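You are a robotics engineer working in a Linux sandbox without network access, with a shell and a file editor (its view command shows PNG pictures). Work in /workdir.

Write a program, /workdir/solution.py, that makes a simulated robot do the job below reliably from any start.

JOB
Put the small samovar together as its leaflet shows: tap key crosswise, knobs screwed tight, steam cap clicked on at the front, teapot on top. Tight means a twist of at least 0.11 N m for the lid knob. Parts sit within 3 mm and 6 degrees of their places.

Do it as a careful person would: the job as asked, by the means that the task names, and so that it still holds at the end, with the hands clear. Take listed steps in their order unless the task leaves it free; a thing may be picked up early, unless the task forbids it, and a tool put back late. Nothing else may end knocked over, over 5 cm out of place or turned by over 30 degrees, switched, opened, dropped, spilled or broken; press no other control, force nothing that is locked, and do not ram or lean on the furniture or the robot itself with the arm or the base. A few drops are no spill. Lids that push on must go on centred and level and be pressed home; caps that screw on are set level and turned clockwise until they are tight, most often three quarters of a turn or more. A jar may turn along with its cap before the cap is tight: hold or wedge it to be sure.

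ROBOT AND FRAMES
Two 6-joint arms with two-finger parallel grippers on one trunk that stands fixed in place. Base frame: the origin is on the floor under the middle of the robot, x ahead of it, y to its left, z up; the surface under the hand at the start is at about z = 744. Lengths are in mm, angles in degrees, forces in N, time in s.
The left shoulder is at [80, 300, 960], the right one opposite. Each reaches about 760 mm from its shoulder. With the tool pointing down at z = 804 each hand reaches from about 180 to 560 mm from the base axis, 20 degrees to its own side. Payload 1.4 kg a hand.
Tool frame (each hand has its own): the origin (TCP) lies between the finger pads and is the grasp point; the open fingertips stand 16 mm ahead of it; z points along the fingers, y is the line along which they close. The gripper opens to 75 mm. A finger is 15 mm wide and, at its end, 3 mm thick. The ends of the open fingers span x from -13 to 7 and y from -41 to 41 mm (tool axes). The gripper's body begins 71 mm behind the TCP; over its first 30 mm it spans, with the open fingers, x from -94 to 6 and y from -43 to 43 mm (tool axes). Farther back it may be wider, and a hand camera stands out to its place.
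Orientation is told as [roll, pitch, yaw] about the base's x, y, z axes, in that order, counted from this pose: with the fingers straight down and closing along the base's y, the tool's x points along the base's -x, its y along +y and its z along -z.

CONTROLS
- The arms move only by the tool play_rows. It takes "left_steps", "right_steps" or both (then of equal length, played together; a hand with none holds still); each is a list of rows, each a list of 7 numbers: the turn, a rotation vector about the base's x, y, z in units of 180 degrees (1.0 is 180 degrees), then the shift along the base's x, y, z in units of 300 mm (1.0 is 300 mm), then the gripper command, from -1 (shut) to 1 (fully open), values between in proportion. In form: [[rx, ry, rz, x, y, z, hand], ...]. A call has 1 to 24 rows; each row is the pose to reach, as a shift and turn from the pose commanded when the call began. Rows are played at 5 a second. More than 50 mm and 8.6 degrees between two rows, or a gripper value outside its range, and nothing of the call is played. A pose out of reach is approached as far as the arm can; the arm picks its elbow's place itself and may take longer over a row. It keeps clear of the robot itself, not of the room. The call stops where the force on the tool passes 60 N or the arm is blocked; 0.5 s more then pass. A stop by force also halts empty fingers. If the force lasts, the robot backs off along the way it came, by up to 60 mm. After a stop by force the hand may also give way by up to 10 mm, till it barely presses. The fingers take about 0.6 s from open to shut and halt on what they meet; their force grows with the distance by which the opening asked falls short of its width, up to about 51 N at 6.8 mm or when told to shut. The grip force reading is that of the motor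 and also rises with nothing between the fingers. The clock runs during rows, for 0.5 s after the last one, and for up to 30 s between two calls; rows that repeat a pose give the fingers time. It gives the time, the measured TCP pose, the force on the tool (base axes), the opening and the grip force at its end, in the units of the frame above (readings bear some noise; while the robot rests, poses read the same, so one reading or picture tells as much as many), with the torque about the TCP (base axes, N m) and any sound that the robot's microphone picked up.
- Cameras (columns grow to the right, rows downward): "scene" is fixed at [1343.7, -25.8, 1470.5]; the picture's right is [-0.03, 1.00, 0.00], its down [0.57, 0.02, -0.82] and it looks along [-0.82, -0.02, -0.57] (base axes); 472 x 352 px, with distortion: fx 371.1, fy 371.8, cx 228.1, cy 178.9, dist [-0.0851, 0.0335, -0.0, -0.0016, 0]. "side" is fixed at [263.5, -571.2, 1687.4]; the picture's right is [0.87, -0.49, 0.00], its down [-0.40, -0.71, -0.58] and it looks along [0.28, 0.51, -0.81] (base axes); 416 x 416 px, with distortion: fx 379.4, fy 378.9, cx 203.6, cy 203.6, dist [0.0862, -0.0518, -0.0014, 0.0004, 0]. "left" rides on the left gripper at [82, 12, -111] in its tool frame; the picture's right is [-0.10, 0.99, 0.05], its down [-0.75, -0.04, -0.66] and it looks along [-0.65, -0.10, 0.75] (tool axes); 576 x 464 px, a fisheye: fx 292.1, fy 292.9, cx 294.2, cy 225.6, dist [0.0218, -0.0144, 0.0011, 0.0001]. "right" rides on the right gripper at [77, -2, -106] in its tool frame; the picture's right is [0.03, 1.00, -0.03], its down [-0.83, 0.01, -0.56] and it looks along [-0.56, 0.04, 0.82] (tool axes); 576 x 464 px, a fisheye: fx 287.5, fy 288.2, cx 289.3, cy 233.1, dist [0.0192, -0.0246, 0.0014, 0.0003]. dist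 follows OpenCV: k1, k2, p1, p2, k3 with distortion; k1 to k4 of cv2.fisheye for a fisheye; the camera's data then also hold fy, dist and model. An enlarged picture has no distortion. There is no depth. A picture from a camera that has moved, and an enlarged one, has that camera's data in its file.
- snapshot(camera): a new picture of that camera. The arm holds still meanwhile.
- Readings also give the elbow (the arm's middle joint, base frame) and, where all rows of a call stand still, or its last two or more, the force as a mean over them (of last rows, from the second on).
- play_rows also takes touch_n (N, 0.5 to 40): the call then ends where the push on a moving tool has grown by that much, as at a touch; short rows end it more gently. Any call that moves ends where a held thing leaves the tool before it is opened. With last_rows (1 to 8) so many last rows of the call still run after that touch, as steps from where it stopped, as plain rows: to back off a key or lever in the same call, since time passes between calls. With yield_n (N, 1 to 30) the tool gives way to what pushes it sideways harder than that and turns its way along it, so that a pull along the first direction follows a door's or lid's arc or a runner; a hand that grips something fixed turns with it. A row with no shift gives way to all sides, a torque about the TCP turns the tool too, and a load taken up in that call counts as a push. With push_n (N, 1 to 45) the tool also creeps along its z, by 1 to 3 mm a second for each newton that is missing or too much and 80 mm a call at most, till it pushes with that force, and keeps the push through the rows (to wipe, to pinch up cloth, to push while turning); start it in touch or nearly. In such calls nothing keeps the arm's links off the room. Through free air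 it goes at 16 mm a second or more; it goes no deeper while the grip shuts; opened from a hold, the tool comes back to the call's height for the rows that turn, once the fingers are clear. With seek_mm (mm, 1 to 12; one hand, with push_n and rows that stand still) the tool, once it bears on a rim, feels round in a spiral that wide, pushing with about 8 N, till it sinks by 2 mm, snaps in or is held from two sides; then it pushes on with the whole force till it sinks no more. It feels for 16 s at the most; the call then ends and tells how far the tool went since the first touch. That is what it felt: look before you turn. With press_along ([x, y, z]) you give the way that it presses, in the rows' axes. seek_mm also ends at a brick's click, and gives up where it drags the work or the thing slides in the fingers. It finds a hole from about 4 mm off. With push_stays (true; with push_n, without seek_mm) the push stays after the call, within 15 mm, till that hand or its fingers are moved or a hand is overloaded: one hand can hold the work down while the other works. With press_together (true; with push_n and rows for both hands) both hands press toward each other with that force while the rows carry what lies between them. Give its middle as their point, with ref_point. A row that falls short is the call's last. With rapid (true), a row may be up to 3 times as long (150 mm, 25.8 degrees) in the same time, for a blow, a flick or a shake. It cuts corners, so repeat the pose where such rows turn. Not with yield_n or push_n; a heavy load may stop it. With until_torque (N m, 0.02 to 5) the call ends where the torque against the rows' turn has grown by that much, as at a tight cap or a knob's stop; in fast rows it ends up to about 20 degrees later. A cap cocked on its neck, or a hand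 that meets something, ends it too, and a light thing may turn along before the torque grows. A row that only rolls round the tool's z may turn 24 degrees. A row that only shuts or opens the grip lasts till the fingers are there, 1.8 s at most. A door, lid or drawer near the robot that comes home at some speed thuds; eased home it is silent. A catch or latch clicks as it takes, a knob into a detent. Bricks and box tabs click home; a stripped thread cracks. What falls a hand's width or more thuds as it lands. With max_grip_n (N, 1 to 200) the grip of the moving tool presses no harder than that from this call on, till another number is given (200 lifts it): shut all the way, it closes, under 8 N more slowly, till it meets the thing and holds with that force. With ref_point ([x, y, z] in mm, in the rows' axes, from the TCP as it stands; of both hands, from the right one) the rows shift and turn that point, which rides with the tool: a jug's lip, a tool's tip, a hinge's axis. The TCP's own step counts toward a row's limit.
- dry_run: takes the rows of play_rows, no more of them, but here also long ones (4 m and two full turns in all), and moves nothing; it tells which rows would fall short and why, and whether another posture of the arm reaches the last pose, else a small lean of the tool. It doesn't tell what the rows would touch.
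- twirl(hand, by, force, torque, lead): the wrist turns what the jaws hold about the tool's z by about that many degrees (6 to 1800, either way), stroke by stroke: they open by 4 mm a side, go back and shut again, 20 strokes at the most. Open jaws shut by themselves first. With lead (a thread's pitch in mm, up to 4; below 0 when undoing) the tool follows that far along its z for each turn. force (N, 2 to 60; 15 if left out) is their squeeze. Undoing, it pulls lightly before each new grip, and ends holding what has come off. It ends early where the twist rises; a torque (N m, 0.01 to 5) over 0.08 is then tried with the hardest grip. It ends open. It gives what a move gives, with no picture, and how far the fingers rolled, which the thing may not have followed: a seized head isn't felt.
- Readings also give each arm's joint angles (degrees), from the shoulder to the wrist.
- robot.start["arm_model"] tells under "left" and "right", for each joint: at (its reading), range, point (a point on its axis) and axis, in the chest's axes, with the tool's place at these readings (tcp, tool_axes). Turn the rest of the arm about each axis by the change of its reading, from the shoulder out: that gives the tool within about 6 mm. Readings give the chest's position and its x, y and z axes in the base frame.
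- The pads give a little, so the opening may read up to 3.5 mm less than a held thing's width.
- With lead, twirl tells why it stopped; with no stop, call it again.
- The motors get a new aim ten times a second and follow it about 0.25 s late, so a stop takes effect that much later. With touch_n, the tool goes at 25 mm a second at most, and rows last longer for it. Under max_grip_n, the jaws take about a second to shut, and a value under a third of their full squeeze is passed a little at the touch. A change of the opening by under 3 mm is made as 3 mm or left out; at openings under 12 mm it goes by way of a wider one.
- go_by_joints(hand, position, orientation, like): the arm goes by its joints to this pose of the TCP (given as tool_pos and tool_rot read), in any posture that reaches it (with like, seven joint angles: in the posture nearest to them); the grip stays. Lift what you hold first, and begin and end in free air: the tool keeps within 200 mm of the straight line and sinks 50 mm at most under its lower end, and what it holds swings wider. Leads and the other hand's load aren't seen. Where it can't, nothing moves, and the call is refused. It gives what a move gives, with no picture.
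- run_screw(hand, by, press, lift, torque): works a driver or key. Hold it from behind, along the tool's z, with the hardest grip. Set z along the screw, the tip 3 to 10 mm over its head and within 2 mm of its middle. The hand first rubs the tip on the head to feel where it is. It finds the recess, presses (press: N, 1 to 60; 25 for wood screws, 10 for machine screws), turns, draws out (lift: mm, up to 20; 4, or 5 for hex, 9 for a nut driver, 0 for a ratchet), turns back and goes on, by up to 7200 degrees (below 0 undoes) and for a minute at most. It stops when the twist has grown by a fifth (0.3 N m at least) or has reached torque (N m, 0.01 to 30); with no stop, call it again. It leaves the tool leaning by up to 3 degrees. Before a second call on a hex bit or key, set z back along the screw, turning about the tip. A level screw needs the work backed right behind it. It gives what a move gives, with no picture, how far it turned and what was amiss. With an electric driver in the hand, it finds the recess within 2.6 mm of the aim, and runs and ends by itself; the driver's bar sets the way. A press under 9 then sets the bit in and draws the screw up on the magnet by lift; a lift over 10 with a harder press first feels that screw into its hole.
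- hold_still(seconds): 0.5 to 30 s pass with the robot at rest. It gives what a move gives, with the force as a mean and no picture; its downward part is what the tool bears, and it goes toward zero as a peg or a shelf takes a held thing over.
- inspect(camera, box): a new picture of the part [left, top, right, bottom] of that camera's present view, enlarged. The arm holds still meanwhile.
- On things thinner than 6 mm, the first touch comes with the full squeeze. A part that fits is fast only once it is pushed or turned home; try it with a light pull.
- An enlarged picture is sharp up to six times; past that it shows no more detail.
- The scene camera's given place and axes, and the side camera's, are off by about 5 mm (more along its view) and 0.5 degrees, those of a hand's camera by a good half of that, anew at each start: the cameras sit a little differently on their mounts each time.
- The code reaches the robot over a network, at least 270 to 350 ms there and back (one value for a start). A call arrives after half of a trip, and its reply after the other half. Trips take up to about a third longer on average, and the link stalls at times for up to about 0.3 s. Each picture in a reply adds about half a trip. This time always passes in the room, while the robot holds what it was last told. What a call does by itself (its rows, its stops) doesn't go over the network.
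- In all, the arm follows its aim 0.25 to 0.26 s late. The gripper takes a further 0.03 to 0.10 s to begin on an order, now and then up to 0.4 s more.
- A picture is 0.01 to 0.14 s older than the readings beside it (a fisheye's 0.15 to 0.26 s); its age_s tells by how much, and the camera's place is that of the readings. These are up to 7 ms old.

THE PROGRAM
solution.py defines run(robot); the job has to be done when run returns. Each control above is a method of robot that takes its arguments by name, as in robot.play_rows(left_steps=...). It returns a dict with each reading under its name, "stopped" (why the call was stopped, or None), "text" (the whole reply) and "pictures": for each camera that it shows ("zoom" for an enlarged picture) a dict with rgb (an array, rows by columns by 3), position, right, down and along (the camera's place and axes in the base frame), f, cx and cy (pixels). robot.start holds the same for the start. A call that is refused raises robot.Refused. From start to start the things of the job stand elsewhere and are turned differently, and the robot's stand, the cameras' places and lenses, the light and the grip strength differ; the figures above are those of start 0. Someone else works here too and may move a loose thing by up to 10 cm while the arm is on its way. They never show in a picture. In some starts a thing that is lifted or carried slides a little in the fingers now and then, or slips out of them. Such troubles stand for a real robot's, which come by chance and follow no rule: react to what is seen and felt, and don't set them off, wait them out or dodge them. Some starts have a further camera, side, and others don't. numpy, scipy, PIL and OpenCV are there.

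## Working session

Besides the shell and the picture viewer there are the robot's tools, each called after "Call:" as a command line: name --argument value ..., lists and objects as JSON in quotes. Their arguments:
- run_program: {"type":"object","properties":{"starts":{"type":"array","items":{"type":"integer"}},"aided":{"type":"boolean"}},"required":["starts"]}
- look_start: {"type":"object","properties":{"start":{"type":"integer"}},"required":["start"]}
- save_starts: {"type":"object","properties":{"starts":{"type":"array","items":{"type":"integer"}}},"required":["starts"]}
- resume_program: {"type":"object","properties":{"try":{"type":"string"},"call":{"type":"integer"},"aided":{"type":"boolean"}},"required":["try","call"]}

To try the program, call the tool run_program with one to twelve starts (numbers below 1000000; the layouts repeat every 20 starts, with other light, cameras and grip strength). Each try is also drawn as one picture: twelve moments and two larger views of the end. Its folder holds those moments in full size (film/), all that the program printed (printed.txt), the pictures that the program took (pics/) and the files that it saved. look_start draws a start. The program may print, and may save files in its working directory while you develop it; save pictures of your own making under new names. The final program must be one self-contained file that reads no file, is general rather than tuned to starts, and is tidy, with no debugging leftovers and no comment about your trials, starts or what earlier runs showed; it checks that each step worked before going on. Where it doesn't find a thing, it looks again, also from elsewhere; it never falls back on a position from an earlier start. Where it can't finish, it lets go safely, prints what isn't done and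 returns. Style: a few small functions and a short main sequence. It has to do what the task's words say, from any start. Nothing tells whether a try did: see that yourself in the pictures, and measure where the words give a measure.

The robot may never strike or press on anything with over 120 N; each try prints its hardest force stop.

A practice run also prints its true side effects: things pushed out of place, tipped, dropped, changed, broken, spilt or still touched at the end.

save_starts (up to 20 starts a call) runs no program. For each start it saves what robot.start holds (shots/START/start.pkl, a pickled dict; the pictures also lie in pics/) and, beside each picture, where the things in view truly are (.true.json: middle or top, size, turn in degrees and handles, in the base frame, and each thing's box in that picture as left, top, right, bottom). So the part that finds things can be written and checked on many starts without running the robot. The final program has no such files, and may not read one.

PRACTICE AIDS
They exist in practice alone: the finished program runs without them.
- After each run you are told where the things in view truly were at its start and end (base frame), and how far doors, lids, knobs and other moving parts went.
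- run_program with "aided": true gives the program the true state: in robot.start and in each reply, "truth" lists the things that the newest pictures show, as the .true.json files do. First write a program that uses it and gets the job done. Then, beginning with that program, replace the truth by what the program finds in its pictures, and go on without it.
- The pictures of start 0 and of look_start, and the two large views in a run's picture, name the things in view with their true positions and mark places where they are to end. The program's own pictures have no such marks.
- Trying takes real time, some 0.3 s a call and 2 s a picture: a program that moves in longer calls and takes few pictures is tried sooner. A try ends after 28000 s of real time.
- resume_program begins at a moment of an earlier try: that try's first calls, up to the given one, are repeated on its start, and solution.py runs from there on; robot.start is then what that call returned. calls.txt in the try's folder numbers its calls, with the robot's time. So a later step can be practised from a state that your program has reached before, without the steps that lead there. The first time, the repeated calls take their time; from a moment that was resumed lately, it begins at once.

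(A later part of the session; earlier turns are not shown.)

```bash
cd /workdir && cat src/c_vision.py
```

```text
# ---------------------------------------------------------------- pictures

class Lens:
    """A camera's data: turns points in the camera's axes into pixels."""

    def __init__(self, data):
        u, _, v = np.linalg.svd(np.array([data["right"], data["down"], data["along"]], float).T)
        self.pose = pose(u @ v, data["position"])
        self.focal = np.array([data["f"], data.get("fy", data["f"])])
        self.middle = np.array([data["cx"], data["cy"]])
        self.size = np.array(data["rgb"].shape[1::-1])
        self.model, self.dist = data.get("model"), data.get("dist")

    def pixels(self, points):
        if self.model == "fisheye":
            r = norm(points[..., :2], axis=-1, keepdims=True) + 1e-9
            angle = np.arctan2(r, points[..., 2:])
            flat = points[..., :2] / r * angle * np.polyval([*self.dist[3::-1], 1], np.minimum(angle, 1.5) ** 2)
        else:
            flat = points[..., :2] / np.maximum(points[..., 2:], 1e-3)
            if self.model == "radial":
                r2 = np.minimum((flat ** 2).sum(-1, keepdims=True), 1)
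                flat = flat * (1 + self.dist[0] * r2 + self.dist[1] * r2 ** 2)
        return flat * self.focal + self.middle


class Picture(Lens):
    """An enlarged picture. Its pose is the camera's in the frame in which things are fitted."""

    def __init__(self, data):
        super().__init__(data)
        self.rgb = data["rgb"]
        self.blockers, self.riders = [], 0
        self._fields = {}

    def project(self, points):
        return self.pixels(apply(inv(self.pose), points))

    def move(self, change):
        """Moves the camera, and with it the first blockers, which ride on its hand."""
        self.pose = change @ self.pose
        self.blockers = [(shape, change @ T if k < self.riders else T) for k, (shape, T) in enumerate(self.blockers)]

    def rays(self, pixels):
        flat = (np.asarray(pixels, float) - self.middle) / self.focal
        return unit(np.concatenate([flat, np.ones_like(flat[..., :1])], -1)) @ self.pose[:3, :3].T

    def scale(self, point):
        """Pixels to the millimetre at a point."""
        return self.focal[0] / max(apply(inv(self.pose), point)[2], 1)

    @cached_property
    def tones(self):
        return 20 * np.sqrt(self.rgb.astype(np.float32) + 12)

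    @cached_property
    def smooth(self):
        return cv2.GaussianBlur(self.tones, (0, 0), 0.9)

    def field(self, step):
        """How clear an edge is at each pixel and which way it runs, as a doubled angle, in a picture step times smaller."""
        if step not in self._fields:
            small = cv2.GaussianBlur(self.tones, (0, 0), 0.5 + 0.6 * step)[::step, ::step]
            gx, gy = cv2.Sobel(small, -1, 1, 0) / 8, cv2.Sobel(small, -1, 0, 1) / 8
            xx, yy, xy = (cv2.GaussianBlur((a * b).sum(2), (0, 0), 0.6) for a, b in ((gx, gx), (gy, gy), (gx, gy)))
            around = cv2.dilate(xx + yy, np.ones((5, 5), np.uint8))
            self._fields[step] = np.dstack([xx - yy, 2 * xy]) / (0.6 * (xx + yy) + 0.4 * around + 12)[..., None]
        return self._fields[step]


def outline(picture, shape, T, count=300):
    """About count evenly spread points on the lines of a shape that show in a picture, and the lines' directions."""
    eye = apply(inv(T), picture.pose[:3, 3])
    e = shape.edges
    view = eye - (e[:, :3] + e[:, 3:6]) / 2
    faces = ((e[:, 6:9] * view).sum(1) > 0).astype(int) + ((e[:, 9:12] * view).sum(1) > 0)
    rows = np.flatnonzero(np.where(faces == 2, e[:, 13], (faces == 1) * e[:, 12]))
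    ends = picture.project(apply(T, e[rows, :6].reshape(-1, 2, 3)))
    length = norm(np.diff(np.clip(ends, -20, picture.size + 20), axis=1)[:, 0], axis=1)
    length *= ((ends.max(1) > 0) & (ends.min(1) < picture.size)).all(1)
    total = np.cumsum(length)
    if not len(total) or total[-1] < 10:
        return np.zeros((0, 3)), np.zeros((0, 3))
    marks = np.arange(0.5, total[-1], max(total[-1] / count / 1.5, 2.0))
    k = np.searchsorted(total, marks)
    a, b = e[rows[k], :3], e[rows[k], 3:6]
    points = b + (a - b) * ((total[k] - marks) / length[k])[:, None]
    pixels = picture.project(apply(T, points))
    keep = ((pixels > 3) & (pixels < picture.size - 4)).all(1)
    for other, place in [(shape, T), *picture.blockers]:
        if keep.any():
            keep[keep] = ~other.hides(apply(inv(place) @ T, points[keep]), apply(inv(place), picture.pose[:3, 3]))
    return points[keep], unit(b - a)[keep]


def normals(picture, T, points, ways):
    """Where outline points lie in a picture, and the outline's normals there."""
    pixels = picture.project(apply(T, points))
    along = unit(picture.project(apply(T, points + 0.1 * ways)) - pixels)
    return pixels, along[:, ::-1] * [1, -1]


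def edges_across(picture, pixels, across, reach):
    """The offsets along each normal, and at each offset how clear an edge peaks there and just where."""
    offsets = np.arange(-reach - 2, reach + 3)
    grid = (pixels[:, None] + offsets[:, None] * across[:, None]).astype(np.float32)
    along = (across[:, None, ::-1] * [1, -1]).astype(np.float32)
    strips = [cv2.remap(picture.smooth, grid + s * along, None, cv2.INTER_LINEAR, borderMode=cv2.BORDER_REPLICATE)
              for s in (-2, 0, 2)]
    strip = sum(strips) / 3
    slope = norm(strip[:, 2:] - strip[:, :-2], axis=2) / 2
    sideways = norm(strips[2] - strips[0], axis=2)[:, 2:-2] / 4
    before, peak, after = slope[:, :-2], slope[:, 1:-1], slope[:, 2:]
    clear = peak ** 2 / (peak ** 2 + 6 + 6 * sideways ** 2) * ((peak >= before) & (peak > after) & (peak > 1))
    return offsets[2:-2] + 0.5 * (after - before) / np.maximum(2 * peak - before - after, 1e-3) * (clear > 0), clear


def slopes(picture, T, points, pixels, across):
    """By how many pixels each part of a step would move the outline points along their normals."""
    world = apply(T, points)
    slope = np.stack([((picture.project(world + 0.01 * e) - pixels) * across).sum(1) / 0.01 for e in np.eye(3)], 1)
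    return np.c_[slope, np.radians(np.cross(world - T[:3, 3], slope))]


def trust_in(clear, off, width):
    return clear / (1 + (off / width) ** 2) ** 2


def pull(picture, T, points, ways, width):
    """For each outline point: how far off its likeliest edge lies, how far to trust that, and how a step would move it."""
    pixels, across = normals(picture, T, points, ways)
    offsets, clear = edges_across(picture, pixels, across, int(2.5 * width) + 1)
    likely = trust_in(clear, offsets, width)
    best = np.arange(len(points)), likely.argmax(1)
    return offsets[best], likely[best], slopes(picture, T, points, pixels, across)


class Fit:
    """A fitted pose, how well the outline matches (0 to 1), how many points it has and how closely they fix the pose."""

    def __init__(self, T, match=0.0, points=0, information=np.zeros((6, 6))):
        self.pose, self.match, self.points, self.information = T, match, points, information


def firmness(spread):
    return np.diag(1 / np.square(spread)) if np.ndim(spread) == 1 else np.linalg.inv(spread)


def explore(pictures, shape, T, prior, spread, scatter):
    """The best of many quick fits that begin at poses round T, with outlines scattered by about so many pixels."""
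    reach, stiffness, tables = int(6 * scatter) + 4, firmness(spread), []
    for picture in pictures:
        points, ways = outline(picture, shape, T, 320 // len(pictures))
        if len(points) > 5:
            pixels, across = normals(picture, T, points, ways)
            tables.append((*edges_across(picture, pixels, across, reach), slopes(picture, T, points, pixels, across)))
    if not tables:
        return T
    offsets, clear, slope = map(np.concatenate, zip(*tables))
    each, grid, squares = np.arange(len(slope)), np.arange(-reach, reach + 1), slope[:, :, None] * slope[:, None]
    steps = np.random.default_rng(0).multivariate_normal(np.zeros(6), np.linalg.inv(squares.mean(0) / scatter ** 2 + stiffness), 120)
    steps *= np.linspace(0, 1, len(steps))[:, None] ** 0.3
    for width in np.geomspace(0.7 * scatter + 0.6, 1.3, 3):
        likeliest = (clear[:, None] * np.float32(trust_in(1, grid - grid[:, None], width))).argmax(2)
        for _ in range(3):
            at = steps @ slope.T
            edge = each, likeliest[each, np.clip(np.round(at).astype(int) + reach, 0, 2 * reach)]
            off, strain = offsets[edge] - at, gap(T, prior) - steps
            trust = trust_in(clear[edge], off, width)
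            weight = trust / (2.5 * width) ** 2
            steps += np.linalg.solve(np.tensordot(weight, squares, 1) + stiffness, ((weight * off) @ slope + strain @ stiffness)[..., None])[..., 0]
    return moved(T, steps[(trust.mean(1) - 0.003 * (strain @ stiffness * strain).sum(1)).argmax()])


def refine(pictures, shape, T, prior, spread, widths=(4, 2.5, 1.5, 1.0), count=300):
    """Moves a pose till the shape's outline lies on the pictures' edges; spread tells how far prior may be off."""
    stiffness = firmness(spread)
    for width in widths:
        lines = [(p, *outline(p, shape, T, count)) for p in pictures]
        lines = [line for line in lines if len(line[1]) > 5]
        if not lines:
            return Fit(T)
        for _ in range(4):
            off, trust, slope = map(np.concatenate, zip(*(pull(p, T, points, ways, width) for p, points, ways in lines)))
            weighted = slope.T * trust / (2.5 * width) ** 2
            information = weighted @ slope
            T = moved(T, np.linalg.solve(information + stiffness, weighted @ off + stiffness @ gap(T, prior)))
    return Fit(T, trust.mean(), len(trust), information)


def slide(picture, shape, T, reach, grain):
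    """Slides a shape's outline over a picture by up to reach mm, in steps of about grain mm.

    Gives the score of every shift, and a function that tells which pixel the shape's centre has after a shift.
    """
    centre = apply(T, shape.centre)
    step = int(np.clip(round(grain * picture.scale(centre)), 1, 8))
    r = int(np.clip(reach * picture.scale(centre), step, picture.size.max()) / step)
    points, ways = outline(picture, shape, T, 110)
    scores = np.zeros((2 * r + 1, 2 * r + 1), np.float32)
    if len(points) > 12:
        pixels, across = normals(picture, T, points, ways)
        field = picture.field(step)
        first, second = (np.pad(field[..., k], r + 1) for k in (0, 1))
        for (u, v), (x, y) in zip(np.round(pixels / step).astype(int) + 1, across.astype(np.float32)):
            window = slice(v, v + 2 * r + 1), slice(u, u + 2 * r + 1)
            scores += first[window] * (x * x - y * y) + second[window] * (2 * x * y)
        scores /= len(points) + 8
    return scores, picture.project(centre) + step * (np.moveaxis(np.indices(scores.shape)[::-1], 0, -1) - r)


def peaks(scores, count):
    """The places of the highest local maxima."""
    rows, columns = np.nonzero((scores >= cv2.dilate(scores, np.ones((5, 5), np.uint8))) & (scores > 0))
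    order = np.argsort(-scores[rows, columns])[:count]
    return list(zip(rows[order], columns[order]))


def best_turn(picture, shape, T, turns):
    """Turns a pose about its own axis, within a range, till the shape's marks lie on the picture's edges."""
    def score(turn):
        points, ways = outline(picture, shape.marks, T @ spin(turn), 70)
        return pull(picture, T @ spin(turn), points, ways, 2.5)[1].sum() / (len(points) + 10) if len(points) else 0

    def matched_length(U):
        points, ways = outline(picture, shape.marks, U, 3000)
        return (pull(picture, U, points, ways, 1.0)[1] - 0.2).sum() if len(points) else 0

    step = np.clip(np.degrees(4 / picture.scale(T[:3, 3]) / shape.radius), 0.8, 3)
    angles = np.arange(-turns, turns, step)
    tops = [T @ spin(angles[k]) for _, k in peaks(np.array([[score(a) for a in angles]], np.float32), 6)]
    return max([refine([picture], shape, U, U, [2, 2, 2, 1, 1, 2], (2, 1.2)).pose for U in tops] or [T], key=matched_length)


def candidates(picture, shape, guesses, reach, level):
    """Poses near the guessed ones at which the outline may lie, each with its guess, the likeliest first.

    With level, they keep the guesses' heights; else their distances from the camera.
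    """
    found, eye = [], picture.pose[:3, 3]
    for T in guesses:
        scores, pixels = slide(picture, shape, T, reach, shape.radius / 40)
        line = apply(T, shape.centre) - eye
        for place in peaks(scores, 3):
            ray = picture.rays(pixels[place])
            turn = swing(line, ray)
            change = shift(*(ray * line[2] / ray[2] - line)) if level else pose(turn, eye - turn @ eye)
            found.append((scores[place], change @ T, change @ T if level else T))
    found.sort(key=lambda f: -f[0])
    return [(start, guess) for score, start, guess in found if score > 0.5 * found[0][0]]


def locate(pictures, shape, starts, spread, turns=0, merit=lambda fit: fit.match * fit.points / (fit.points + 10)):
    """The best fit of a shape from some candidates; spread gives how far a guess may be off."""
    fits = [(refine(pictures[:1], shape.core if turns > 30 else shape, start, guess, spread(guess), (5, 3, 2), 160), guess)
            for start, guess in starts]
    if not fits:
        return Fit(np.eye(4))
    best, guess = max(fits, key=lambda f: merit(f[0]))
    scatter = np.clip(0.02 * shape.radius * pictures[0].scale(best.pose[:3, 3]), 1.5, 5)
    T = rough = explore(pictures[:1], shape.core if turns > 30 else shape, best.pose, guess, spread(guess), scatter)
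    if shape.marks and turns:
        T = best_turn(pictures[0], shape, rough, turns)
        guess = guess @ spin(gap(rough, T)[5])
    T = explore(pictures, shape, T, guess, spread(guess), max(scatter / 2, 1.5))
    return refine(pictures, shape, T, guess, spread(guess), (1.5, 1.0), 400)


def fit_near(picture, shape, guesses, reach, spread, turns=0, grain=0.05):
    """The best fit of a shape within reach of any guessed pose; grain is the share by which its distance is varied."""
    line = apply(guesses[0], shape.centre) - picture.pose[:3, 3]
    count = int(0.7 * reach / (grain * norm(line)))
    guesses = [shift(*(grain * k * line)) @ T for T in guesses for k in range(-count, count + 1)]
    starts = candidates(picture, shape.core if turns > 30 else shape, guesses, reach, level=False)
    return locate([picture], shape, starts[:6], lambda _: spread, turns)


def enlarge(robot, camera, lens, point, radius):
    """An enlarged picture of a ball, whose middle is given in the camera's axes."""
    sideways = unit(np.cross([0, 1, 0], point))
    rim = lens.pixels(point + radius * np.array([sideways, -sideways, *np.outer([1, -1], unit(np.cross(point, sideways)))]))
    half = np.clip((rim.max(0) - rim.min(0)) / 2, lens.size.min() / 14, lens.size.min() * 0.4)
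    middle = np.clip((rim.max(0) + rim.min(0)) / 2, half, lens.size - half)
    corners = np.round(np.r_[middle - half, middle + half]).astype(int).tolist()
    return Picture(robot.inspect(camera=camera, box=corners)["pictures"]["zoom"])
```

```bash
cd /workdir && cat src/d_arm.py src/e_world.py
```

```text
# ---------------------------------------------------------------- arms

DOWN = np.diag([-1.0, 1.0, -1.0])
LIMITS = np.array([[-148, -88, 24, -88, 2, -118], [173, 118, 175, 88, 178, 118]])
UPPER_ARM, FOREARM, WRIST, HAND_LENGTH, HAND_OFFSET = 264.0, 252.2, 74.0, 166.3, 44.0
STIFFNESS = np.radians([80, 80, 80, 10, 10, 10]) * 1000  # N mm per degree
QUIVER = np.array([0.35, 0.85, -0.85, -1.1, 0.5, 0.4])  # degrees that shake each joint free of its friction
WIDE_OPEN = 75.0


def aimed(bearing, lean, at=(0, 0, 0)):
    """A tool pose with level jaws, whose fingers point down and lean forward by lean toward a bearing."""
    return pose(rot(bearing * UP) @ rot([0, -lean, 0]) @ DOWN, at)


def posture(base, T):
    """For tool poses T of the arm at base: the degrees left to the nearest joint limit, the places of the elbow and
    the wrist's two hinges, and the axes of the wrist's three joints."""
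    x, z = T[..., :3, 0], T[..., :3, 2]
    hinge = T[..., :3, 3] - HAND_OFFSET * x - HAND_LENGTH * z - base
    out = unit(hinge * [1, 1, 0])
    across = np.cross(UP, out)
    pitch = np.arctan2(-z[..., 2], (z * out).sum(-1))
    ahead = out * np.cos(pitch)[..., None] - UP * np.sin(pitch)[..., None]
    wrist = hinge - WRIST * ahead
    r, h = (wrist * out).sum(-1) - 20, wrist[..., 2]
    bend = np.arccos(np.clip((r * r + h * h - UPPER_ARM ** 2 - FOREARM ** 2) / (2 * UPPER_ARM * FOREARM), -1, 1))
    lift = np.arctan2(h, r) + np.arctan2(FOREARM * np.sin(bend), UPPER_ARM + FOREARM * np.cos(bend))
    elbow = out * (20 + UPPER_ARM * np.cos(lift))[..., None] + UP * (UPPER_ARM * np.sin(lift))[..., None]
    pin = np.cross(across, ahead)
    roll = np.arctan2((np.cross(pin, x) * z).sum(-1), (pin * x).sum(-1))
    swivel = np.arctan2(out[..., 1], out[..., 0]) * -np.sign(base[1])
    sway = np.arcsin(np.clip((z * across).sum(-1), -1, 1))
    joints = np.degrees(np.stack([swivel, -lift, bend, pitch + lift - bend, sway, roll], -1)) + [0, 90, 13.8, -13.8, 90, 0]
    room = np.minimum((joints - LIMITS[0]) * [1, 1, 0.5, 1, 1, 1], LIMITS[1] - joints).min(-1)
    return room, base + np.stack([elbow, wrist, hinge], -2), np.stack([across, pin, z], -1)


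def joint_axes(base, T):
    """A point on each joint's axis, and the axes, from the shoulder out."""
    _, (elbow, wrist, hinge), axes = posture(base, T)
    across, pin, z = axes.T
    points = [base, base + 20 * np.cross(across, UP), elbow, wrist, hinge, hinge]
    return np.array(points), np.array([UP, across, across, across, pin, z])


def bent(base, T, angles):
    """A tool pose after the joints have turned on by some angles."""
    for point, axis, angle in reversed(list(zip(*joint_axes(base, T), angles))):
        T = about(point, angle * axis) @ T
    return T


def glide(poses, base, length=8.0, angle=2.0):
    """Closely spaced poses through the given ones. The tool turns about the upright as the arm's joints allow."""
    path = [poses[0]]
    for A, B in zip(poses, poses[1:]):
        middle = heading(A[:3, 3] + B[:3, 3] - 2 * base)
        turn = wrap(heading(B[:, 1]) - 90 - middle) - wrap(heading(A[:, 1]) - 90 - middle)
        rest = rotvec(rot(-turn * UP) @ B[:3, :3] @ A[:3, :3].T)
        count = int(max(norm(B[:3, 3] - A[:3, 3]) / length, np.hypot(turn, norm(rest)) / angle)) + 1
        share = np.arange(1, count + 1)[:, None] / count
        stretch = np.tile(np.eye(4), (count, 1, 1))
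        stretch[:, :3, :3] = rot(share * turn * UP) @ rot(share * rest) @ A[:3, :3]
        stretch[:, :3, 3] = A[:3, 3] + share * (B[:3, 3] - A[:3, 3])
        path += list(stretch)


class Arm:
    """One arm with its camera. Its pose is the motors' reading, put right by what its pictures have shown."""

    def __init__(self, robot, hand):
        self.robot, self.hand = robot, hand
        self.side = 1 if hand == "left" else -1
        self.shoulder = np.array([60.0, 300.0 * self.side, 960.0])
        self.offset, self.slack, self.doubt = np.zeros(3), np.zeros(6), np.diag([0, 0.8, 0.8, 2.5, 2, 2.5]) ** 2
        self.held, self.hold, self.width, self.grip, self.knows_errors = None, None, 0.0, WIDE_OPEN, False
        self.take_in(robot.start)
        self.aim, self.sag = self.read, np.zeros(6)
        self.lens = Lens(robot.snapshot(camera=hand)["pictures"][hand])
        self.mount = self.told_mount = inv(self.read) @ self.lens.pose
        self.finger_match = 0.15
        self.find_fingers()

    def find_fingers(self):
        """Puts the camera's place on the hand right by where it sees the fingers."""
        picture = self.look(self.pose[:3, 3], 58)
        (shape, T), = picture.blockers
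        picture.blockers = []
        fit = fit_near(picture, shape, [T], 10, [3, 3, 3, 0.2, 0.2, 0.2], grain=0.015)
        if fit.match > self.finger_match:
            self.mount, self.finger_match = inv(fit.pose) @ T @ self.mount, fit.match

    def take_in(self, reply):
        turn = Rotation.from_euler("xyz", reply[f"{self.hand}_tool_rot"], degrees=True).as_matrix()
        self.read = pose(turn @ DOWN, reply[f"{self.hand}_tool_pos"])
        self.opening, self.reply = reply[f"{self.hand}_opening"], reply

    @property
    def base(self):
        return self.shoulder + self.offset

    @property
    def pose(self):
        return shift(*self.offset) @ bent(self.shoulder, self.read, self.slack)

    def aim_for(self, T, push=0):
        """The pose to command, so that the soft joints bring the tool to T, bear the held thing and push it with a force."""
        angles = -self.slack
        if self.held:
            points, axes = joint_axes(self.base, T)
            force = push + self.held.weight * UP * (not self.held.seated)
            angles = angles + (np.cross((T @ self.hold)[:3, 3] - points, force) * axes).sum(1) / STIFFNESS
        return moved(shift(*-self.offset) @ bent(self.base, T, angles), self.sag)

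    @property
    def twist(self):
        """The torque (N m) against a clockwise turn about the upright."""
        return self.reply[f"{self.hand}_moment"][2]

    def learn_level(self, up, spread):
        """Learns the joints' errors from a direction that was seen and is known to be the upright."""
        axes, before = joint_axes(self.shoulder, self.read)[1].T[:2], self.pose
        self.doubt = self.doubt + np.diag([0, 0, 0, 0.02, 0.02, 0.02])
        error, weight = rotvec(swing(up, UP))[:2], np.linalg.inv(axes @ self.doubt @ axes.T + spread)
        if error @ weight @ error < 12:
            gain = self.doubt @ axes.T @ weight
            self.slack, self.doubt = self.slack + gain @ error, self.doubt - gain @ axes @ self.doubt
            self.offset = self.offset - gap(before, self.pose)[:3]

    def play(self, aims, **options):
        """Commands poses, one to a row."""
        steps = np.array([gap(self.aim, T) for T in aims])
        rows = np.c_[steps[:, 3:] / 180, steps[:, :3] / 300, np.full(len(aims), 2 * self.grip / WIDE_OPEN - 1)]
        self.take_in(self.robot.play_rows(**{f"{self.hand}_steps": rows.tolist()}, **options))
        self.aim = self.read if self.reply["stopped"] else aims[-1]
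        if self.held and self.opening < 0.4 * self.width:
            self.held.pose, self.held = self.pose @ self.hold, None
            raise Trouble("it has slipped out of the fingers")
        if self.reply["stopped"]:
            raise Trouble(f"the {self.hand} arm was stopped ({self.reply['stopped']})")

    def rows(self, path, pace, push=0):
        """The aims that lead along a path by up to pace mm a row, with a gentle start and end."""
        aims = [self.aim] + [self.aim_for(T, push) for T in path]
        sizes = [gap(A, B) for A, B in zip(aims, aims[1:])]
        way = np.r_[0, np.cumsum([max(norm(s[:3]) / pace, norm(s[3:]) / min(pace, 7.5), 1e-6) for s in sizes])]
        speeds = np.ones(int(way[-1]) + 2)
        speeds[[0, -1]] = 0.5
        marks = np.interp(np.cumsum(speeds) / speeds.sum() * way[-1], way, np.arange(len(way)))
        return [moved(aims[k], sizes[k] * (m - k)) for m in marks for k in [min(int(m), len(sizes) - 1)]]

    def follow(self, path, pace):
        rows = self.rows(path, pace)
        for first in range(0, len(rows), 22):
            self.play(rows[first:first + 22])

    def move(self, T):
        self.follow(glide([self.pose, T], self.base), 9)

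    def creep(self, *path, push=0):
        """Moves slowly along a short path. A fading quiver of the joints brings the tool to rest in spite of their friction."""
        rows = self.rows(path, 5, push)
        rows += [rows[-1]] * 13
        rows = [bent(self.shoulder, T, QUIVER * (-1) ** k * min(k / 15, 1)) for k, T in enumerate(rows[::-1])][::-1]
        for last in range((len(rows) - 1) % 24 + 1, len(rows) + 1, 24):
            self.play(rows[max(last - 24, 0):last])

    def ease(self):
        """Takes back any push."""
        self.follow([self.pose], 7)

    def settle(self, T, within=0.7):
        """Moves to a pose close by and learns by how much the soft joints fall short. Tells whether the way was free."""
        before = self.sag
        for _ in range(5):
            self.creep(T)
            error = gap(self.pose, T)
            if norm(error[:2]) < within and abs(error[2]) < 1.3 * within and norm(error[3:]) < within:
                break
            self.sag = self.sag + error * (0.9 if norm(error[:3]) > 2 else 0.6)
            if norm(self.sag[:3]) > 14:
                self.sag = before
                self.ease()
                return False
        return True

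    def lower(self, T):
        """Lowers the tool to a pose in short steps, till it is held up. Gives the height that is left."""
        height = gap(T, self.pose)[2]
        while height > -12 and gap(T, self.pose)[2] < height + 3:
            height -= 4.5
            self.creep(raised(T, height))
        return gap(T, self.pose)[2]

    def set_grip(self, opening, **options):
        before, self.grip = self.grip, float(np.clip(opening, 0, WIDE_OPEN))
        if options or self.grip != before:
            self.play([self.aim], **options)

    def look(self, point, radius):
        """An enlarged picture of a ball, which knows where the camera and the fingers are."""
        picture = enlarge(self.robot, self.hand, self.lens, apply(inv(self.pose @ self.mount), point), radius)
        self.read = picture.pose @ inv(self.told_mount)
        picture.pose = self.pose @ self.mount
        picture.blockers = [(fingers(round(self.opening)), self.pose)]
        return picture


# ---------------------------------------------------------------- things and where they are

BOARD_TOP = 9.0
TINTS = {"brass": lambda r, g, b: b < 0.62 * r,
         "dark": lambda r, g, b: (g < 125) & (b > 0.55 * r) & (b < 1.35 * r + 8),
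         "white": lambda r, g, b: (g > 70) & (b > 0.55 * r) & (b < 1.3 * r),
         "blue": lambda r, g, b: (b > 1.1 * r + 8) & (b > g)}


class Thing:
    """A thing on the table.

    period: the turn after which it looks the same, 0 if it is round; tilts: the ways it may lie; home: where to look
    first; grips: (height on its axis, width, turns about the axis) at which it may be taken; parent and seat: its place
    in the finished samovar; depth: how far it sinks into that place.
    """

    def __init__(self, name, shape, tint, period=0, tilts=(0,), home=None, grips=(), parent=None, seat=None, depth=0.0):
        self.name, self.shape, self.tint, self.period, self.tilts, self.home = name, shape, tint, period, tilts, home
        self.grips, self.parent, self.seat, self.depth = grips, parent, seat, depth
        self.pose, self.seated, self.done, self.sure, self.not_at = None, False, False, False, []
        self.squeeze, self.rest, self.weight = 30.0, 0.0, 0.15
        self.pad_depths = (9, 13) if len(tilts) > 1 else (9,)

    @property
    def centre(self):
        return apply(self.pose, self.shape.centre)

    @property
    def goal(self):
        return self.parent.pose @ self.seat

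    def resting(self, tilt, turn, place):
        """Its pose when it lies on a surface with its middle over a place."""
        R = rot(turn * UP) @ rot([tilt, 0, 0])
        middle = R @ self.shape.core.centre
        return pose(R, place - np.r_[middle[:2], (self.shape.corners @ R[2]).min() * (tilt > 0)])


class Bench:
    """The robot, the table's height and all things on the table."""

    def __init__(self, robot):
        self.robot, self.level, self.rng = robot, 744.0, np.random.default_rng(0)
        self.arms = [Arm(robot, hand) for hand in HANDS]
        self.fixed = {name: Lens(data) for name, data in robot.start["pictures"].items() if name not in HANDS}
        self.views = {}
        round_about = np.arange(0, 360, 10)
        self.body = Thing("samovar", BODY, "brass", 360)
        left, right = self.boards = [Thing("lid board", RING_BOARD, "blue", 360), Thing("teapot board", BOARD, "blue", 180)]
        self.key = Thing("tap key", KEY, "brass", 180, (0, 100), left, [(43, 6, (0, 180)), (43, 33, (90, 270))],
                         self.body, shift(0, -102.1, 65.6), 20)
        self.lid = Thing("lid", LID, "brass", 360, (0,), left, [(25.5, 49, round_about)], self.body, shift(z=PAR['lid']['seat']), 54)
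        self.knobs = [Thing(f"lid knob {k + 1}", KNOB, "dark", 0, (0, 90), left, [(24, 22.6, round_about)],
                            self.lid, shift(x, 0, 13), 10) for k, x in enumerate((-52.6, 52.6))]
        self.cap = Thing("steam cap", CAP, "brass", 0, (0, 90), right, [(11.5, 18.7, round_about)],
                         self.lid, shift(0, -48, 13), 8)
        self.crown = Thing("crown", CROWN, "brass", 0, (0,), right, [(36, 72, round_about)], self.lid, shift(z=31), 23)
        self.pot = Thing("teapot", POT, "white", 360, (0,), right, [(59, 46, round_about)], self.crown, shift(z=31), 7)
        self.pot_lid = Thing("teapot lid", POT_LID, "white", 0, (0, 127), right, [(26, 14.8, round_about)],
                             self.pot, shift(z=53), 7)
        for small in (*self.knobs, self.cap):
            small.squeeze, small.rest = 200.0, 3.75
        self.lid.weight, self.crown.weight, self.pot.weight = 1.7, 0.5, 0.9
        self.parts = [self.key, self.lid, *self.knobs, self.cap, self.crown, self.pot, self.pot_lid]

    def standing(self, but=()):
        """The things whose places are known and that no hand holds."""
        return [t for t in (self.body, *self.boards, *self.parts)
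                if t.pose is not None and t not in but and all(t is not arm.held for arm in self.arms)]

    def obstacles(self, but=(), with_boards=True):
        """Shapes and poses of all that the arms keep clear of."""
        found = [(t.shape, t.pose) for t in self.standing(but) if with_boards or t not in self.boards]
        if not with_boards and self.boards[0].pose is not None:
            found.append((RING, self.boards[0].pose))
        return found + [(TRUNK, np.eye(4))]

    def free_places(self, thing, count=5):
        """Points on a board or on the table near a thing that are far from all other things and from the boards' edges."""
        grid = thing.centre + [(x, y, 0) for x in range(-120, 121, 15) for y in range(-120, 121, 15)]
        grid[:, 2] = [self.floor(p) for p in grid]
        flat = [all(self.floor(p + step) == p[2] for step in 24 * np.r_[np.eye(3), -np.eye(3)]) for p in grid]
        grid = grid[np.array(flat) & (grid[:, 0] > 270)]
        space = np.min([shape.distance(apply(inv(T), grid + 15 * UP), 60)
                        for shape, T in self.obstacles([thing], with_boards=False)], 0)
        merit, places = np.minimum(space, 60) - 0.15 * norm(grid - thing.centre, axis=1), []
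        for point in grid[np.argsort(-merit)]:
            if len(places) < count and all(norm(point - p) > 45 for p in places):
                places.append(point)
        return places

    def floor(self, point):
        """The height of the board or table under a point."""
        on_board = any((abs(apply(inv(b.pose), [*point[:2], self.level])[:2]) < [105, 135]).all()
                       for b in self.boards if b.pose is not None)
        return self.level + BOARD_TOP * on_board

    def grounded(self, thing, T, eye):
        """A pose moved along the line of sight till the thing rests on what is under it."""
        line = apply(T, thing.shape.centre) - eye
        drop = self.floor(eye + line) - apply(T, thing.shape.corners)[:, 2].min()
        return shift(*(line * drop / line[2])) @ T if thing.grips else T

    def update(self, thing, T):
        """Notes a thing's new pose; the parts that sit on it go along."""
        for part in self.parts:
            if part.seated and part.parent is thing:
                self.update(part, T @ inv(thing.pose) @ part.pose)
        thing.pose = T

    def stack(self, thing):
        """The other things that make up the samovar, if this one is part of it."""
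        members = [self.body] + [part for part in self.parts if part.seated]
        return [t for t in self.standing([thing]) if t in members and thing in members]

    def figure(self, thing):
        """The shape of a thing, hidden in part by all that it is joined to."""
        bulk = [Placed(solid, inv(thing.pose) @ other.pose) for other in self.stack(thing) for solid in other.shape.solids]
        shape = Shape(*thing.shape.plain, marks=thing.shape.marked, bulk=bulk)
        for whole, own in ((shape, thing.shape), (shape.core, thing.shape.core)):
            whole.centre, whole.radius = own.centre, own.radius
        return shape

    def blocked(self, picture, thing):
        """The picture, told which loose things may hide this one."""
        view = copy.copy(picture)
        view.blockers = picture.blockers + [(a.held.shape, a.pose @ a.hold) for a in self.arms if a.held not in (None, thing)]
        view.riders = len(view.blockers)
        view.blockers += [(t.shape, t.pose) for t in self.standing([thing, *self.boards, *self.stack(thing)])]
        return view
```

```bash
cd /workdir && cat src/f_plan.py src/g_sight.py
```

```text
# ---------------------------------------------------------------- planning

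LEANS = np.arange(-70, 101, 5)
PLAY = 14.0
TRUNK = Shape(box((-130, 150), (-420, 420), (880, 920)), rod((0, 0, 900), (0, 0, 1500), 45),
              *[rod((60, y, 900), (60, y, 1020), 55) for y in (-300, 300)])


@lru_cache(None)
def hand_balls(opening):
    """Rows of (x, y, z, radius) that cover the hand, with a margin that grows away from the fingertips."""
    balls = [(-44, 0, z, 35) for z in (-100, -133, -166)] + [(x, 5, -122, 12) for x in (0, 25, 50, 70)] + [(88, 5, -116, 21)]
    balls += [(x, y * max(27, opening / 2 + 5), -69, 19) for x in (-78, -44, -10) for y in (-1, -0.33, 0.33, 1)]
    for z, back, thick, count in [(14, -7, 3, 3), (8, -12, 4, 3), (0, -19, 5, 4), (-13, -30, 7, 4), (-28, -47, 12, 4),
                                  (-46, -80, 19, 5)]:
        balls += [(x, side * (opening + thick) / 2, z, thick / 2)
                  for x in np.linspace(back + thick / 2, 5.5 - thick / 2, count) for side in (-1, 1)]
    balls = np.array(balls, float)
    balls[:, 3] += 0.03 * norm(balls[:, :3], axis=1)
    return balls


def distance_of(points, radii, obstacles):
    """For each row of balls: how far the nearest one is from the obstacles, up to 30 mm."""
    result = np.full(points.shape[:2], 30.0)
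    for shape, T in obstacles:
        near = np.nonzero(norm(points - apply(T, shape.centre), axis=2) < shape.radius + 30 + radii)
        if len(near[0]):
            distance = shape.distance(apply(inv(T), points[near]), 75) - radii[near[1]]
            result[near] = np.minimum(result[near], distance)
    return result.min(1)


def clearance(bench, arm, poses, opening, obstacles, load=None):
    """For each tool pose: how far the arm and its load keep from the obstacles, and how far from the table."""
    balls = hand_balls(round(opening))
    if load:
        balls = np.vstack([balls, np.c_[apply(arm.hold, load.shape.balls[:, :3]), load.shape.balls[:, 3]]])
    points = balls[:, :3] @ poses[:, :3, :3].transpose(0, 2, 1) + poses[:, None, :3, 3]
    links = [[0.75, 0.25, 0], [0.5, 0.5, 0], [0.25, 0.75, 0], [0, 1, 0], [0, 0.5, 0.5]] @ posture(arm.base, poses)[1]
    points, radii = np.concatenate([points, links], 1), np.r_[balls[:, 3], np.full(5, 42.0)]
    return np.c_[distance_of(points, radii, obstacles), (points[..., 2] - radii).min(1) - bench.level]


def route(bench, arm, goal):
    """A clear path from the tool to a goal, through poses drawn at random where the straight way is barred."""
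    obstacles, rng = bench.obstacles(), bench.rng
    if arm.held is bench.key and not bench.lid.seated:
        obstacles.append((Shape(rod((0, 0, 100), (0, 0, 500), 50)), bench.body.pose))

    def apart(poses, T):
        cosine = ((poses[..., :3, :3] * T[:3, :3]).sum((-1, -2)) - 1) / 2
        return np.hypot(norm(poses[..., :3, 3] - T[:3, 3], axis=-1), 120 * np.arccos(np.clip(cosine, -1, 1)))

    def margins(poses):
        return np.c_[clearance(bench, arm, poses, arm.opening, obstacles, arm.held), posture(arm.base, poses)[0]]

    def free(poses):
        near_ends = [m - 1.5 + apart(poses, T)[:, None] * [0.12, 0.25, 0.02] for m, T in zip(at_ends, ends)]
        return (margins(poses) >= np.minimum(np.minimum(*near_ends), [18, 75, 4])).all(1)

    def drawn():
        T, spread = straight[int(np.clip(rng.uniform(-0.3, 1.3), 0, 0.999) * len(straight))], rng.uniform(15, 110)
        at = T[:3, 3] + spread * (rng.normal(size=3) + 0.7 * UP)
        if rng.random() < 0.3:
            return aimed(heading(at - arm.base) + rng.normal(0, 25), rng.uniform(10, 70), at)
        return pose(T[:3, :3] @ rot([0, rng.normal(0, 0.2 * spread), 0]), at)

    ends = np.array([arm.pose, goal])
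    at_ends, straight = margins(ends), glide(ends, arm.base)
    if free(straight).all():
        return straight
    for count in (150, 500):
        nodes = np.array([drawn() for _ in range(count)])
        nodes = np.concatenate([ends, nodes[free(nodes)]])
        to_go, queue, reached = apart(nodes, goal), [(0.0, 0.0, 0, [])], set()
        for _ in range(5 * count):
            while queue and queue[0][2] in reached:
                heapq.heappop(queue)
            if not queue:
                break
            _, length, k, before = heapq.heappop(queue)
            if before and not free(glide(nodes[[before[-1], k]], arm.base, 12, 5)).all():
                continue
            if k == 1:
                return glide(nodes[before + [k]], arm.base)
            reached.add(k)
            for i, step in enumerate(apart(nodes, nodes[k])):
                heapq.heappush(queue, (length + step + 1.3 * to_go[i], length + step, i, before + [k]))
    raise Trouble("no clear way for the arm")


@lru_cache(None)
def grasps(thing):
    """The kinds of grasp, as rows of (width, lean, cost), and for each kind the tool's poses in the thing's frame."""
    kinds, poses = [], []
    for (height, width, turns), depth, lean in itertools.product(thing.grips, thing.pad_depths, LEANS):
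        kinds.append((width, lean, ((lean - 25) / 40) ** 2 + (depth - thing.pad_depths[0]) / 3))
        poses.append([aimed(turn, lean, height * UP) @ shift(1.5, 0, -depth) for turn in turns])
    return np.array(kinds), np.array(poses)


def backed_off(T, width, distance):
    """Tool poses drawn back from a grasp: sideways where the thing leaves the fingers no play, else up and back."""
    way = UP - T[..., :3, 2] if width + PLAY / 2 < WIDE_OPEN else 0.5 * UP + unit(T[..., :3, 0] * [1, 1, 0])
    T = T.copy()
    T[..., :3, 3] += distance * unit(way)
    return T


def awkwardness(bench, arm, thing, T, tools, width, rise):
    """How awkward it is to come to a thing at pose T, or to raise it from there, with each of some tool poses."""
    stops = np.stack([tools, backed_off(tools, width, 22), backed_off(tools, width, 55), raised(tools, rise)], 1)
    room = posture(arm.base, stops)[0].min(1)
    floor = min(apply(T, thing.shape.corners)[:, 2].min(), bench.level + BOARD_TOP) - bench.level
    opening, cost = min(width + PLAY, WIDE_OPEN), np.full(len(tools), np.inf)
    usable = np.flatnonzero(room > 2)
    usable = usable[clearance(bench, arm, tools[usable], opening, [])[:, 1] > floor - 1]
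    if len(usable):
        others = bench.obstacles([thing])
        near = clearance(bench, arm, tools[usable], opening, others + [(thing.shape, T)]) - [0, floor - 2]
        usable, near = usable[near.min(1) > -4], near.min(1)[near.min(1) > -4]
        far = clearance(bench, arm, stops[usable, 1:].reshape(-1, 4, 4), opening, others)[:, 0].reshape(-1, 3)
        clear = np.minimum(near, (far - [1, 6, 1]).min(1))
        sideways = wrap(heading(tools[usable, :3, 1].T) - 90 - heading(T[:3, 3] - arm.base))
        cost[usable] = (np.maximum(20 - room[usable], 0) / 11) ** 2 + (np.maximum(5 - clear, 0) / 3) ** 2 + (sideways / 90) ** 2
        if len(thing.tilts) > 1:
            spot, eyes = apply(T, thing.depth * UP), (tools[usable] @ arm.mount)[:, None, :3, 3]
            sight = spot + np.linspace(0.15, 0.8, 9)[:, None] * (eyes - spot)
            cost[usable] += np.clip((8 - distance_of(sight, np.zeros(9), others)) / 4, 0, 4)
    return cost


def grasp_costs(bench, thing, T, rise):
    """The awkwardness of each grasp of a thing at pose T, by arm, kind and turn."""
    kinds, poses = grasps(thing)
    costs = np.zeros((2, *poses.shape[:2]))
    for (k, arm), width in itertools.product(enumerate(bench.arms), set(kinds[:, 0])):
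        tools = T @ poses[kinds[:, 0] == width]
        cost = awkwardness(bench, arm, thing, T, tools.reshape(-1, 4, 4), width, rise)
        costs[k, kinds[:, 0] == width] = cost.reshape(tools.shape[:2])
    return costs


class Move:
    """One carrying of a thing: the arm, its grasp and the grasp's width, and the stopover it leads to, if any."""

    def __init__(self, bench, thing, taking, leaving, stopover=None):
        kinds, poses = grasps(thing)
        costs = taking + (leaving if thing.period == 360 else leaving.min(2, keepdims=True)) + kinds[:, 2:]
        arm, kind, turn = np.unravel_index(costs.argmin(), costs.shape)
        self.cost, self.arm, self.grasp, self.width = costs.min(), bench.arms[arm], poses[kind, turn], kinds[kind, 0]
        self.lean, self.stopover = kinds[kind, 1], stopover


def stopovers(bench, thing):
    """Poses in which a thing may be set down for a new grasp."""
    here, middle = thing.pose, thing.centre
    others = bench.obstacles([thing], with_boards=False)
    turned = [moved(here, np.r_[middle - apply(pose(rot(turn * UP), middle), [0, 0, 0]), 0, 0, turn]) for turn in range(30, 360, 30)]
    poses = [shift(*(middle - apply(T, thing.shape.centre))) @ T for T in turned if thing.period or here[2, 2] < 0.9]
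    if here[2, 2] < 0.9 and thing is not bench.key:
        poses += [pose(at=place) for place in bench.free_places(thing)]
    balls = thing.shape.balls
    poses = [T for T in poses if distance_of(apply(T, balls[:, :3])[None], balls[:, 3], others)[0] > 3]
    if thing is bench.key:
        poses += [thing.goal @ spin(turn) for turn in (-90, -60, -30, 30, 60)]
    return poses


def plan(bench, thing):
    """The next move of a part: to its seat, or to a stopover if no one grasp suits both ends."""
    taking, seating = grasp_costs(bench, thing, thing.pose, 30), grasp_costs(bench, thing, thing.goal, thing.depth + 25)
    best = Move(bench, thing, taking, seating)
    if best.cost > 7:
        for T in stopovers(bench, thing):
            between = grasp_costs(bench, thing, T, 30)
            move = Move(bench, thing, taking, between, T)
            move.cost += Move(bench, thing, between, seating).cost + 3
            best = min(best, move, key=lambda m: m.cost)
    if best.cost > 40:
        raise Trouble("no grasp is in reach")
    return best


# ---------------------------------------------------------------- finding things

FAIR, GOOD = 0.25, 0.42


def in_sight(picture, points):
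    """The pixels of some points, and which of the points the picture shows."""
    pixels = picture.project(points)
    seen = ((pixels > 0) & (pixels < picture.size - 1)).all(1)
    for shape, place in picture.blockers:
        seen[seen] = ~shape.hides(apply(inv(place), points[seen]), apply(inv(place), picture.pose[:3, 3]))
    return np.round(pixels).astype(int), seen


def tinted(picture, thing, pixels):
    return TINTS[thing.tint](*picture.rgb[pixels[:, 1], pixels[:, 0]].T.astype(float))


def likeness(picture, thing, T):
    """From 0 to 1: how much of a thing would be in sight at this pose, and how far the picture has its colour there."""
    if any(norm(apply(T, thing.shape.centre) - place) < 15 for place in thing.not_at):
        return 0.0
    pixels, seen = in_sight(picture, apply(T, thing.shape.core.skin))
    return min(tinted(picture, thing, pixels[seen]).sum() / len(seen) / 0.7, 1.0)


def resting_spread(T, height=0.8):
    """How far the pose of a thing that rests on the table may be from one that was guessed."""
    return [30, 30, height, 1.5, 1.5, 30] if T[2, 2] > 0.99 else [30, 30, max(height, 2.5), 10, 10, 20]


def search(bench, picture, thing, middle, reach, height=0.8):
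    """The best fit of a thing that rests, in any of its ways, within reach of a point of the table."""
    picture, shape = bench.blocked(picture, thing), thing.shape
    cell = max(0.14 * norm(picture.pose[:3, 3] - middle), shape.radius)
    count = int(np.ceil(2 * reach / cell))
    steps = (np.arange(count) - (count - 1) / 2) * 2 * reach / count
    places = [np.r_[middle[:2] + [x, y], bench.level + BOARD_TOP * bool(thing.grips)] for x in steps for y in steps]
    best = Fit(np.eye(4))
    for tilt in thing.tilts:
        period = 360 if tilt else 0 if shape.marks else thing.period
        guesses = [thing.resting(tilt, turn, place) for place in places for turn in np.arange(0, period or 1, 15)]
        starts = []
        for T, _ in candidates(picture, shape.core, guesses, 1.2 * reach / count, level=True)[:200]:
            if len(starts) < 8 and likeness(picture, thing, T) > 0.5:
                starts.append(2 * [bench.grounded(thing, T, picture.pose[:3, 3])])
        fit = locate([picture], shape, starts, lambda T: resting_spread(T, height), 180,
                     lambda f: f.match * likeness(picture, thing, f.pose))
        fit.match *= likeness(picture, thing, fit.pose)
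        best = max(best, fit, key=lambda f: f.match)
    return best


def view_of(bench, camera, point, radius):
    """An enlarged picture from a fixed camera."""
    lens = bench.fixed[camera]
    picture = enlarge(bench.robot, camera, lens, apply(inv(lens.pose), point), radius)
    picture.blockers = [(TRUNK, np.eye(4))]
    return picture


def find_samovar(bench):
    """Finds the samovar, and with it the table's height."""
    fits, middle = [], np.array([460.0, -50.0, bench.level + 60])
    for camera in bench.fixed:
        rough = search(bench, view_of(bench, camera, middle, 360), bench.body, middle, 270, 12)
        if rough.match > 0.1:
            place = apply(rough.pose, BODY.core.centre)
            fits.append(search(bench, view_of(bench, camera, place, 150), bench.body, place, 50, 12))
    best = max(fits, key=lambda f: f.match, default=Fit(np.eye(4)))
    if best.match < FAIR:
        raise Trouble("the samovar is not to be seen")
    bench.body.pose, bench.level = upright(best.pose, BODY), best.pose[2, 3]


def find_board(bench, board, side):
    """Finds the blue board on one side of the samovar by its colour, then by its edges."""
    middle = np.r_[bench.body.pose[:2, 3] + [0, 300 * side], bench.level + BOARD_TOP]
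    steps = np.arange(-260, 261, 4.0)
    grid = middle + np.array([(x, y, 0) for y in steps for x in steps])
    votes, pictures = np.zeros(len(grid), np.float32), []
    for camera in bench.fixed:
        pictures.append(bench.blocked(view_of(bench, camera, middle, 300), board))
        pixels, seen = in_sight(pictures[-1], grid)
        votes[seen] += tinted(pictures[-1], board, pixels[seen]) - 0.25
    found = []
    for turn in range(-180, 0, 3):
        inside = (abs(apply(spin(-turn), grid - middle)[:, :2]) < [102, 135]).all(1)
        scores = cv2.filter2D(votes.reshape(len(steps), -1), -1, np.float32(inside).reshape(len(steps), -1),
                              borderType=cv2.BORDER_CONSTANT)
        found.append((scores.max(), turn, scores.argmax()))
    _, turn, k = max(found)
    T = pose(rot(turn * UP), grid[k] - BOARD_TOP * UP)
    board.pose = refine(pictures[:1], board.shape, T, T, [5, 5, 0.5, 0.2, 0.2, 2], (3, 2, 1.5, 1)).pose


def upright(T, shape):
    """A pose stood upright about the shape's middle."""
    return about(apply(T, shape.centre), rotvec(swing(T[:3, 2], UP))) @ T


def see(bench, arm, thing, reach=8.0, turns=0, detail=None):
    """Looks at a standing thing with a hand's camera, and puts the hand's pose right by it.

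    reach and turns tell how far it may be from where it is thought to be; detail is a ball to enlarge as well.
    """
    shape, standing = bench.figure(thing), thing.pose[2, 2] > 0.98
    pictures = [bench.blocked(arm.look(thing.centre, 0.9 * shape.radius + reach), thing)]
    twists = (0,) if standing or not turns else (0, -14, 14, 166, 180, 194)
    guesses = [about(thing.centre, twist * UP) @ thing.pose for twist in twists]
    spread = np.r_[np.full(3, reach), 3, 3, 5] if standing else np.r_[np.full(3, reach), 3 + np.full(3, min(turns, 7))]
    fit, before = fit_near(pictures[0], shape, guesses, reach, spread, turns * standing), arm.pose
    if fit.match < FAIR:
        return fit
    if detail:
        pictures.append(bench.blocked(arm.look(apply(fit.pose @ inv(thing.pose), detail[0]), detail[1]), thing))
        fit = refine(pictures, shape, explore(pictures, shape, fit.pose, fit.pose, spread, 2.5), fit.pose, spread, (1.5, 1.0), 400)
    if standing:
        doubt = np.linalg.inv(fit.information + np.diag(1 / spread ** 2))[3:5, 3:5]
        arm.learn_level(fit.pose[:3, 2], 6 * doubt + 0.15 * np.eye(2))
        for picture in pictures:
            picture.move(arm.pose @ inv(before))
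        T = arm.pose @ inv(before) @ fit.pose
        fit = refine(pictures, shape, T, upright(T, shape), [reach, reach, reach, 0.3, 0.3, 5], (1.5, 1.0), 400)
    step = apply(thing.pose, shape.core.centre) - apply(fit.pose, shape.core.centre)
    if norm(arm.offset + step) > 40:
        step[:2] = 0
    arm.offset = arm.offset + step
    bench.update(thing, shift(*step) @ fit.pose)
    return fit


def see_held(bench, arm, reach=3.0):
    """Looks at the thing in a hand and notes how it sits between the fingers."""
    thing, tool = arm.held, arm.pose
    picture = bench.blocked(arm.look(apply(tool @ arm.hold, thing.shape.centre), 0.9 * thing.shape.radius + reach + 4), thing)
    axes = np.kron(np.eye(2), tool[:3, :3])
    spread = axes @ np.diag([reach, 1.5, reach, 2, 4 + reach / 2, 2]) ** 2 @ axes.T
    pivots = (0, -10, 10) if reach > 5 else (0,)
    fit = fit_near(picture, thing.shape, [tool @ pose(rot([0, a, 0])) @ arm.hold for a in pivots], reach, spread)
    if fit.match > FAIR:
        arm.hold = inv(arm.pose) @ fit.pose
    return fit


def find(bench, thing, first=()):
    """Finds a loose part with the fixed cameras: on its board, else anywhere near the samovar."""
    best, base = Fit(np.eye(4)), bench.body.pose[:3, 3]
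    places = [*first, thing.home.pose[:3, 3]]
    for place, camera in itertools.product(places, bench.fixed):
        if (camera, *place) not in bench.views:
            bench.views[(camera, *place)] = view_of(bench, camera, place, 200)
        best = max(best, search(bench, bench.views[(camera, *place)], thing, place, 175), key=lambda f: f.match)
        if best.match > GOOD:
            break
    thing.pose, thing.sure = best.pose if best.match > FAIR else None, best.match > GOOD
    return best


def survey(bench):
    """Finds everything on the table, the large things first."""
    find_samovar(bench)
    for board, side in zip(bench.boards, (1, -1)):
        find_board(bench, board, side)
    for thing in sorted(bench.parts, key=lambda t: -t.shape.radius):
        find(bench, thing)
```

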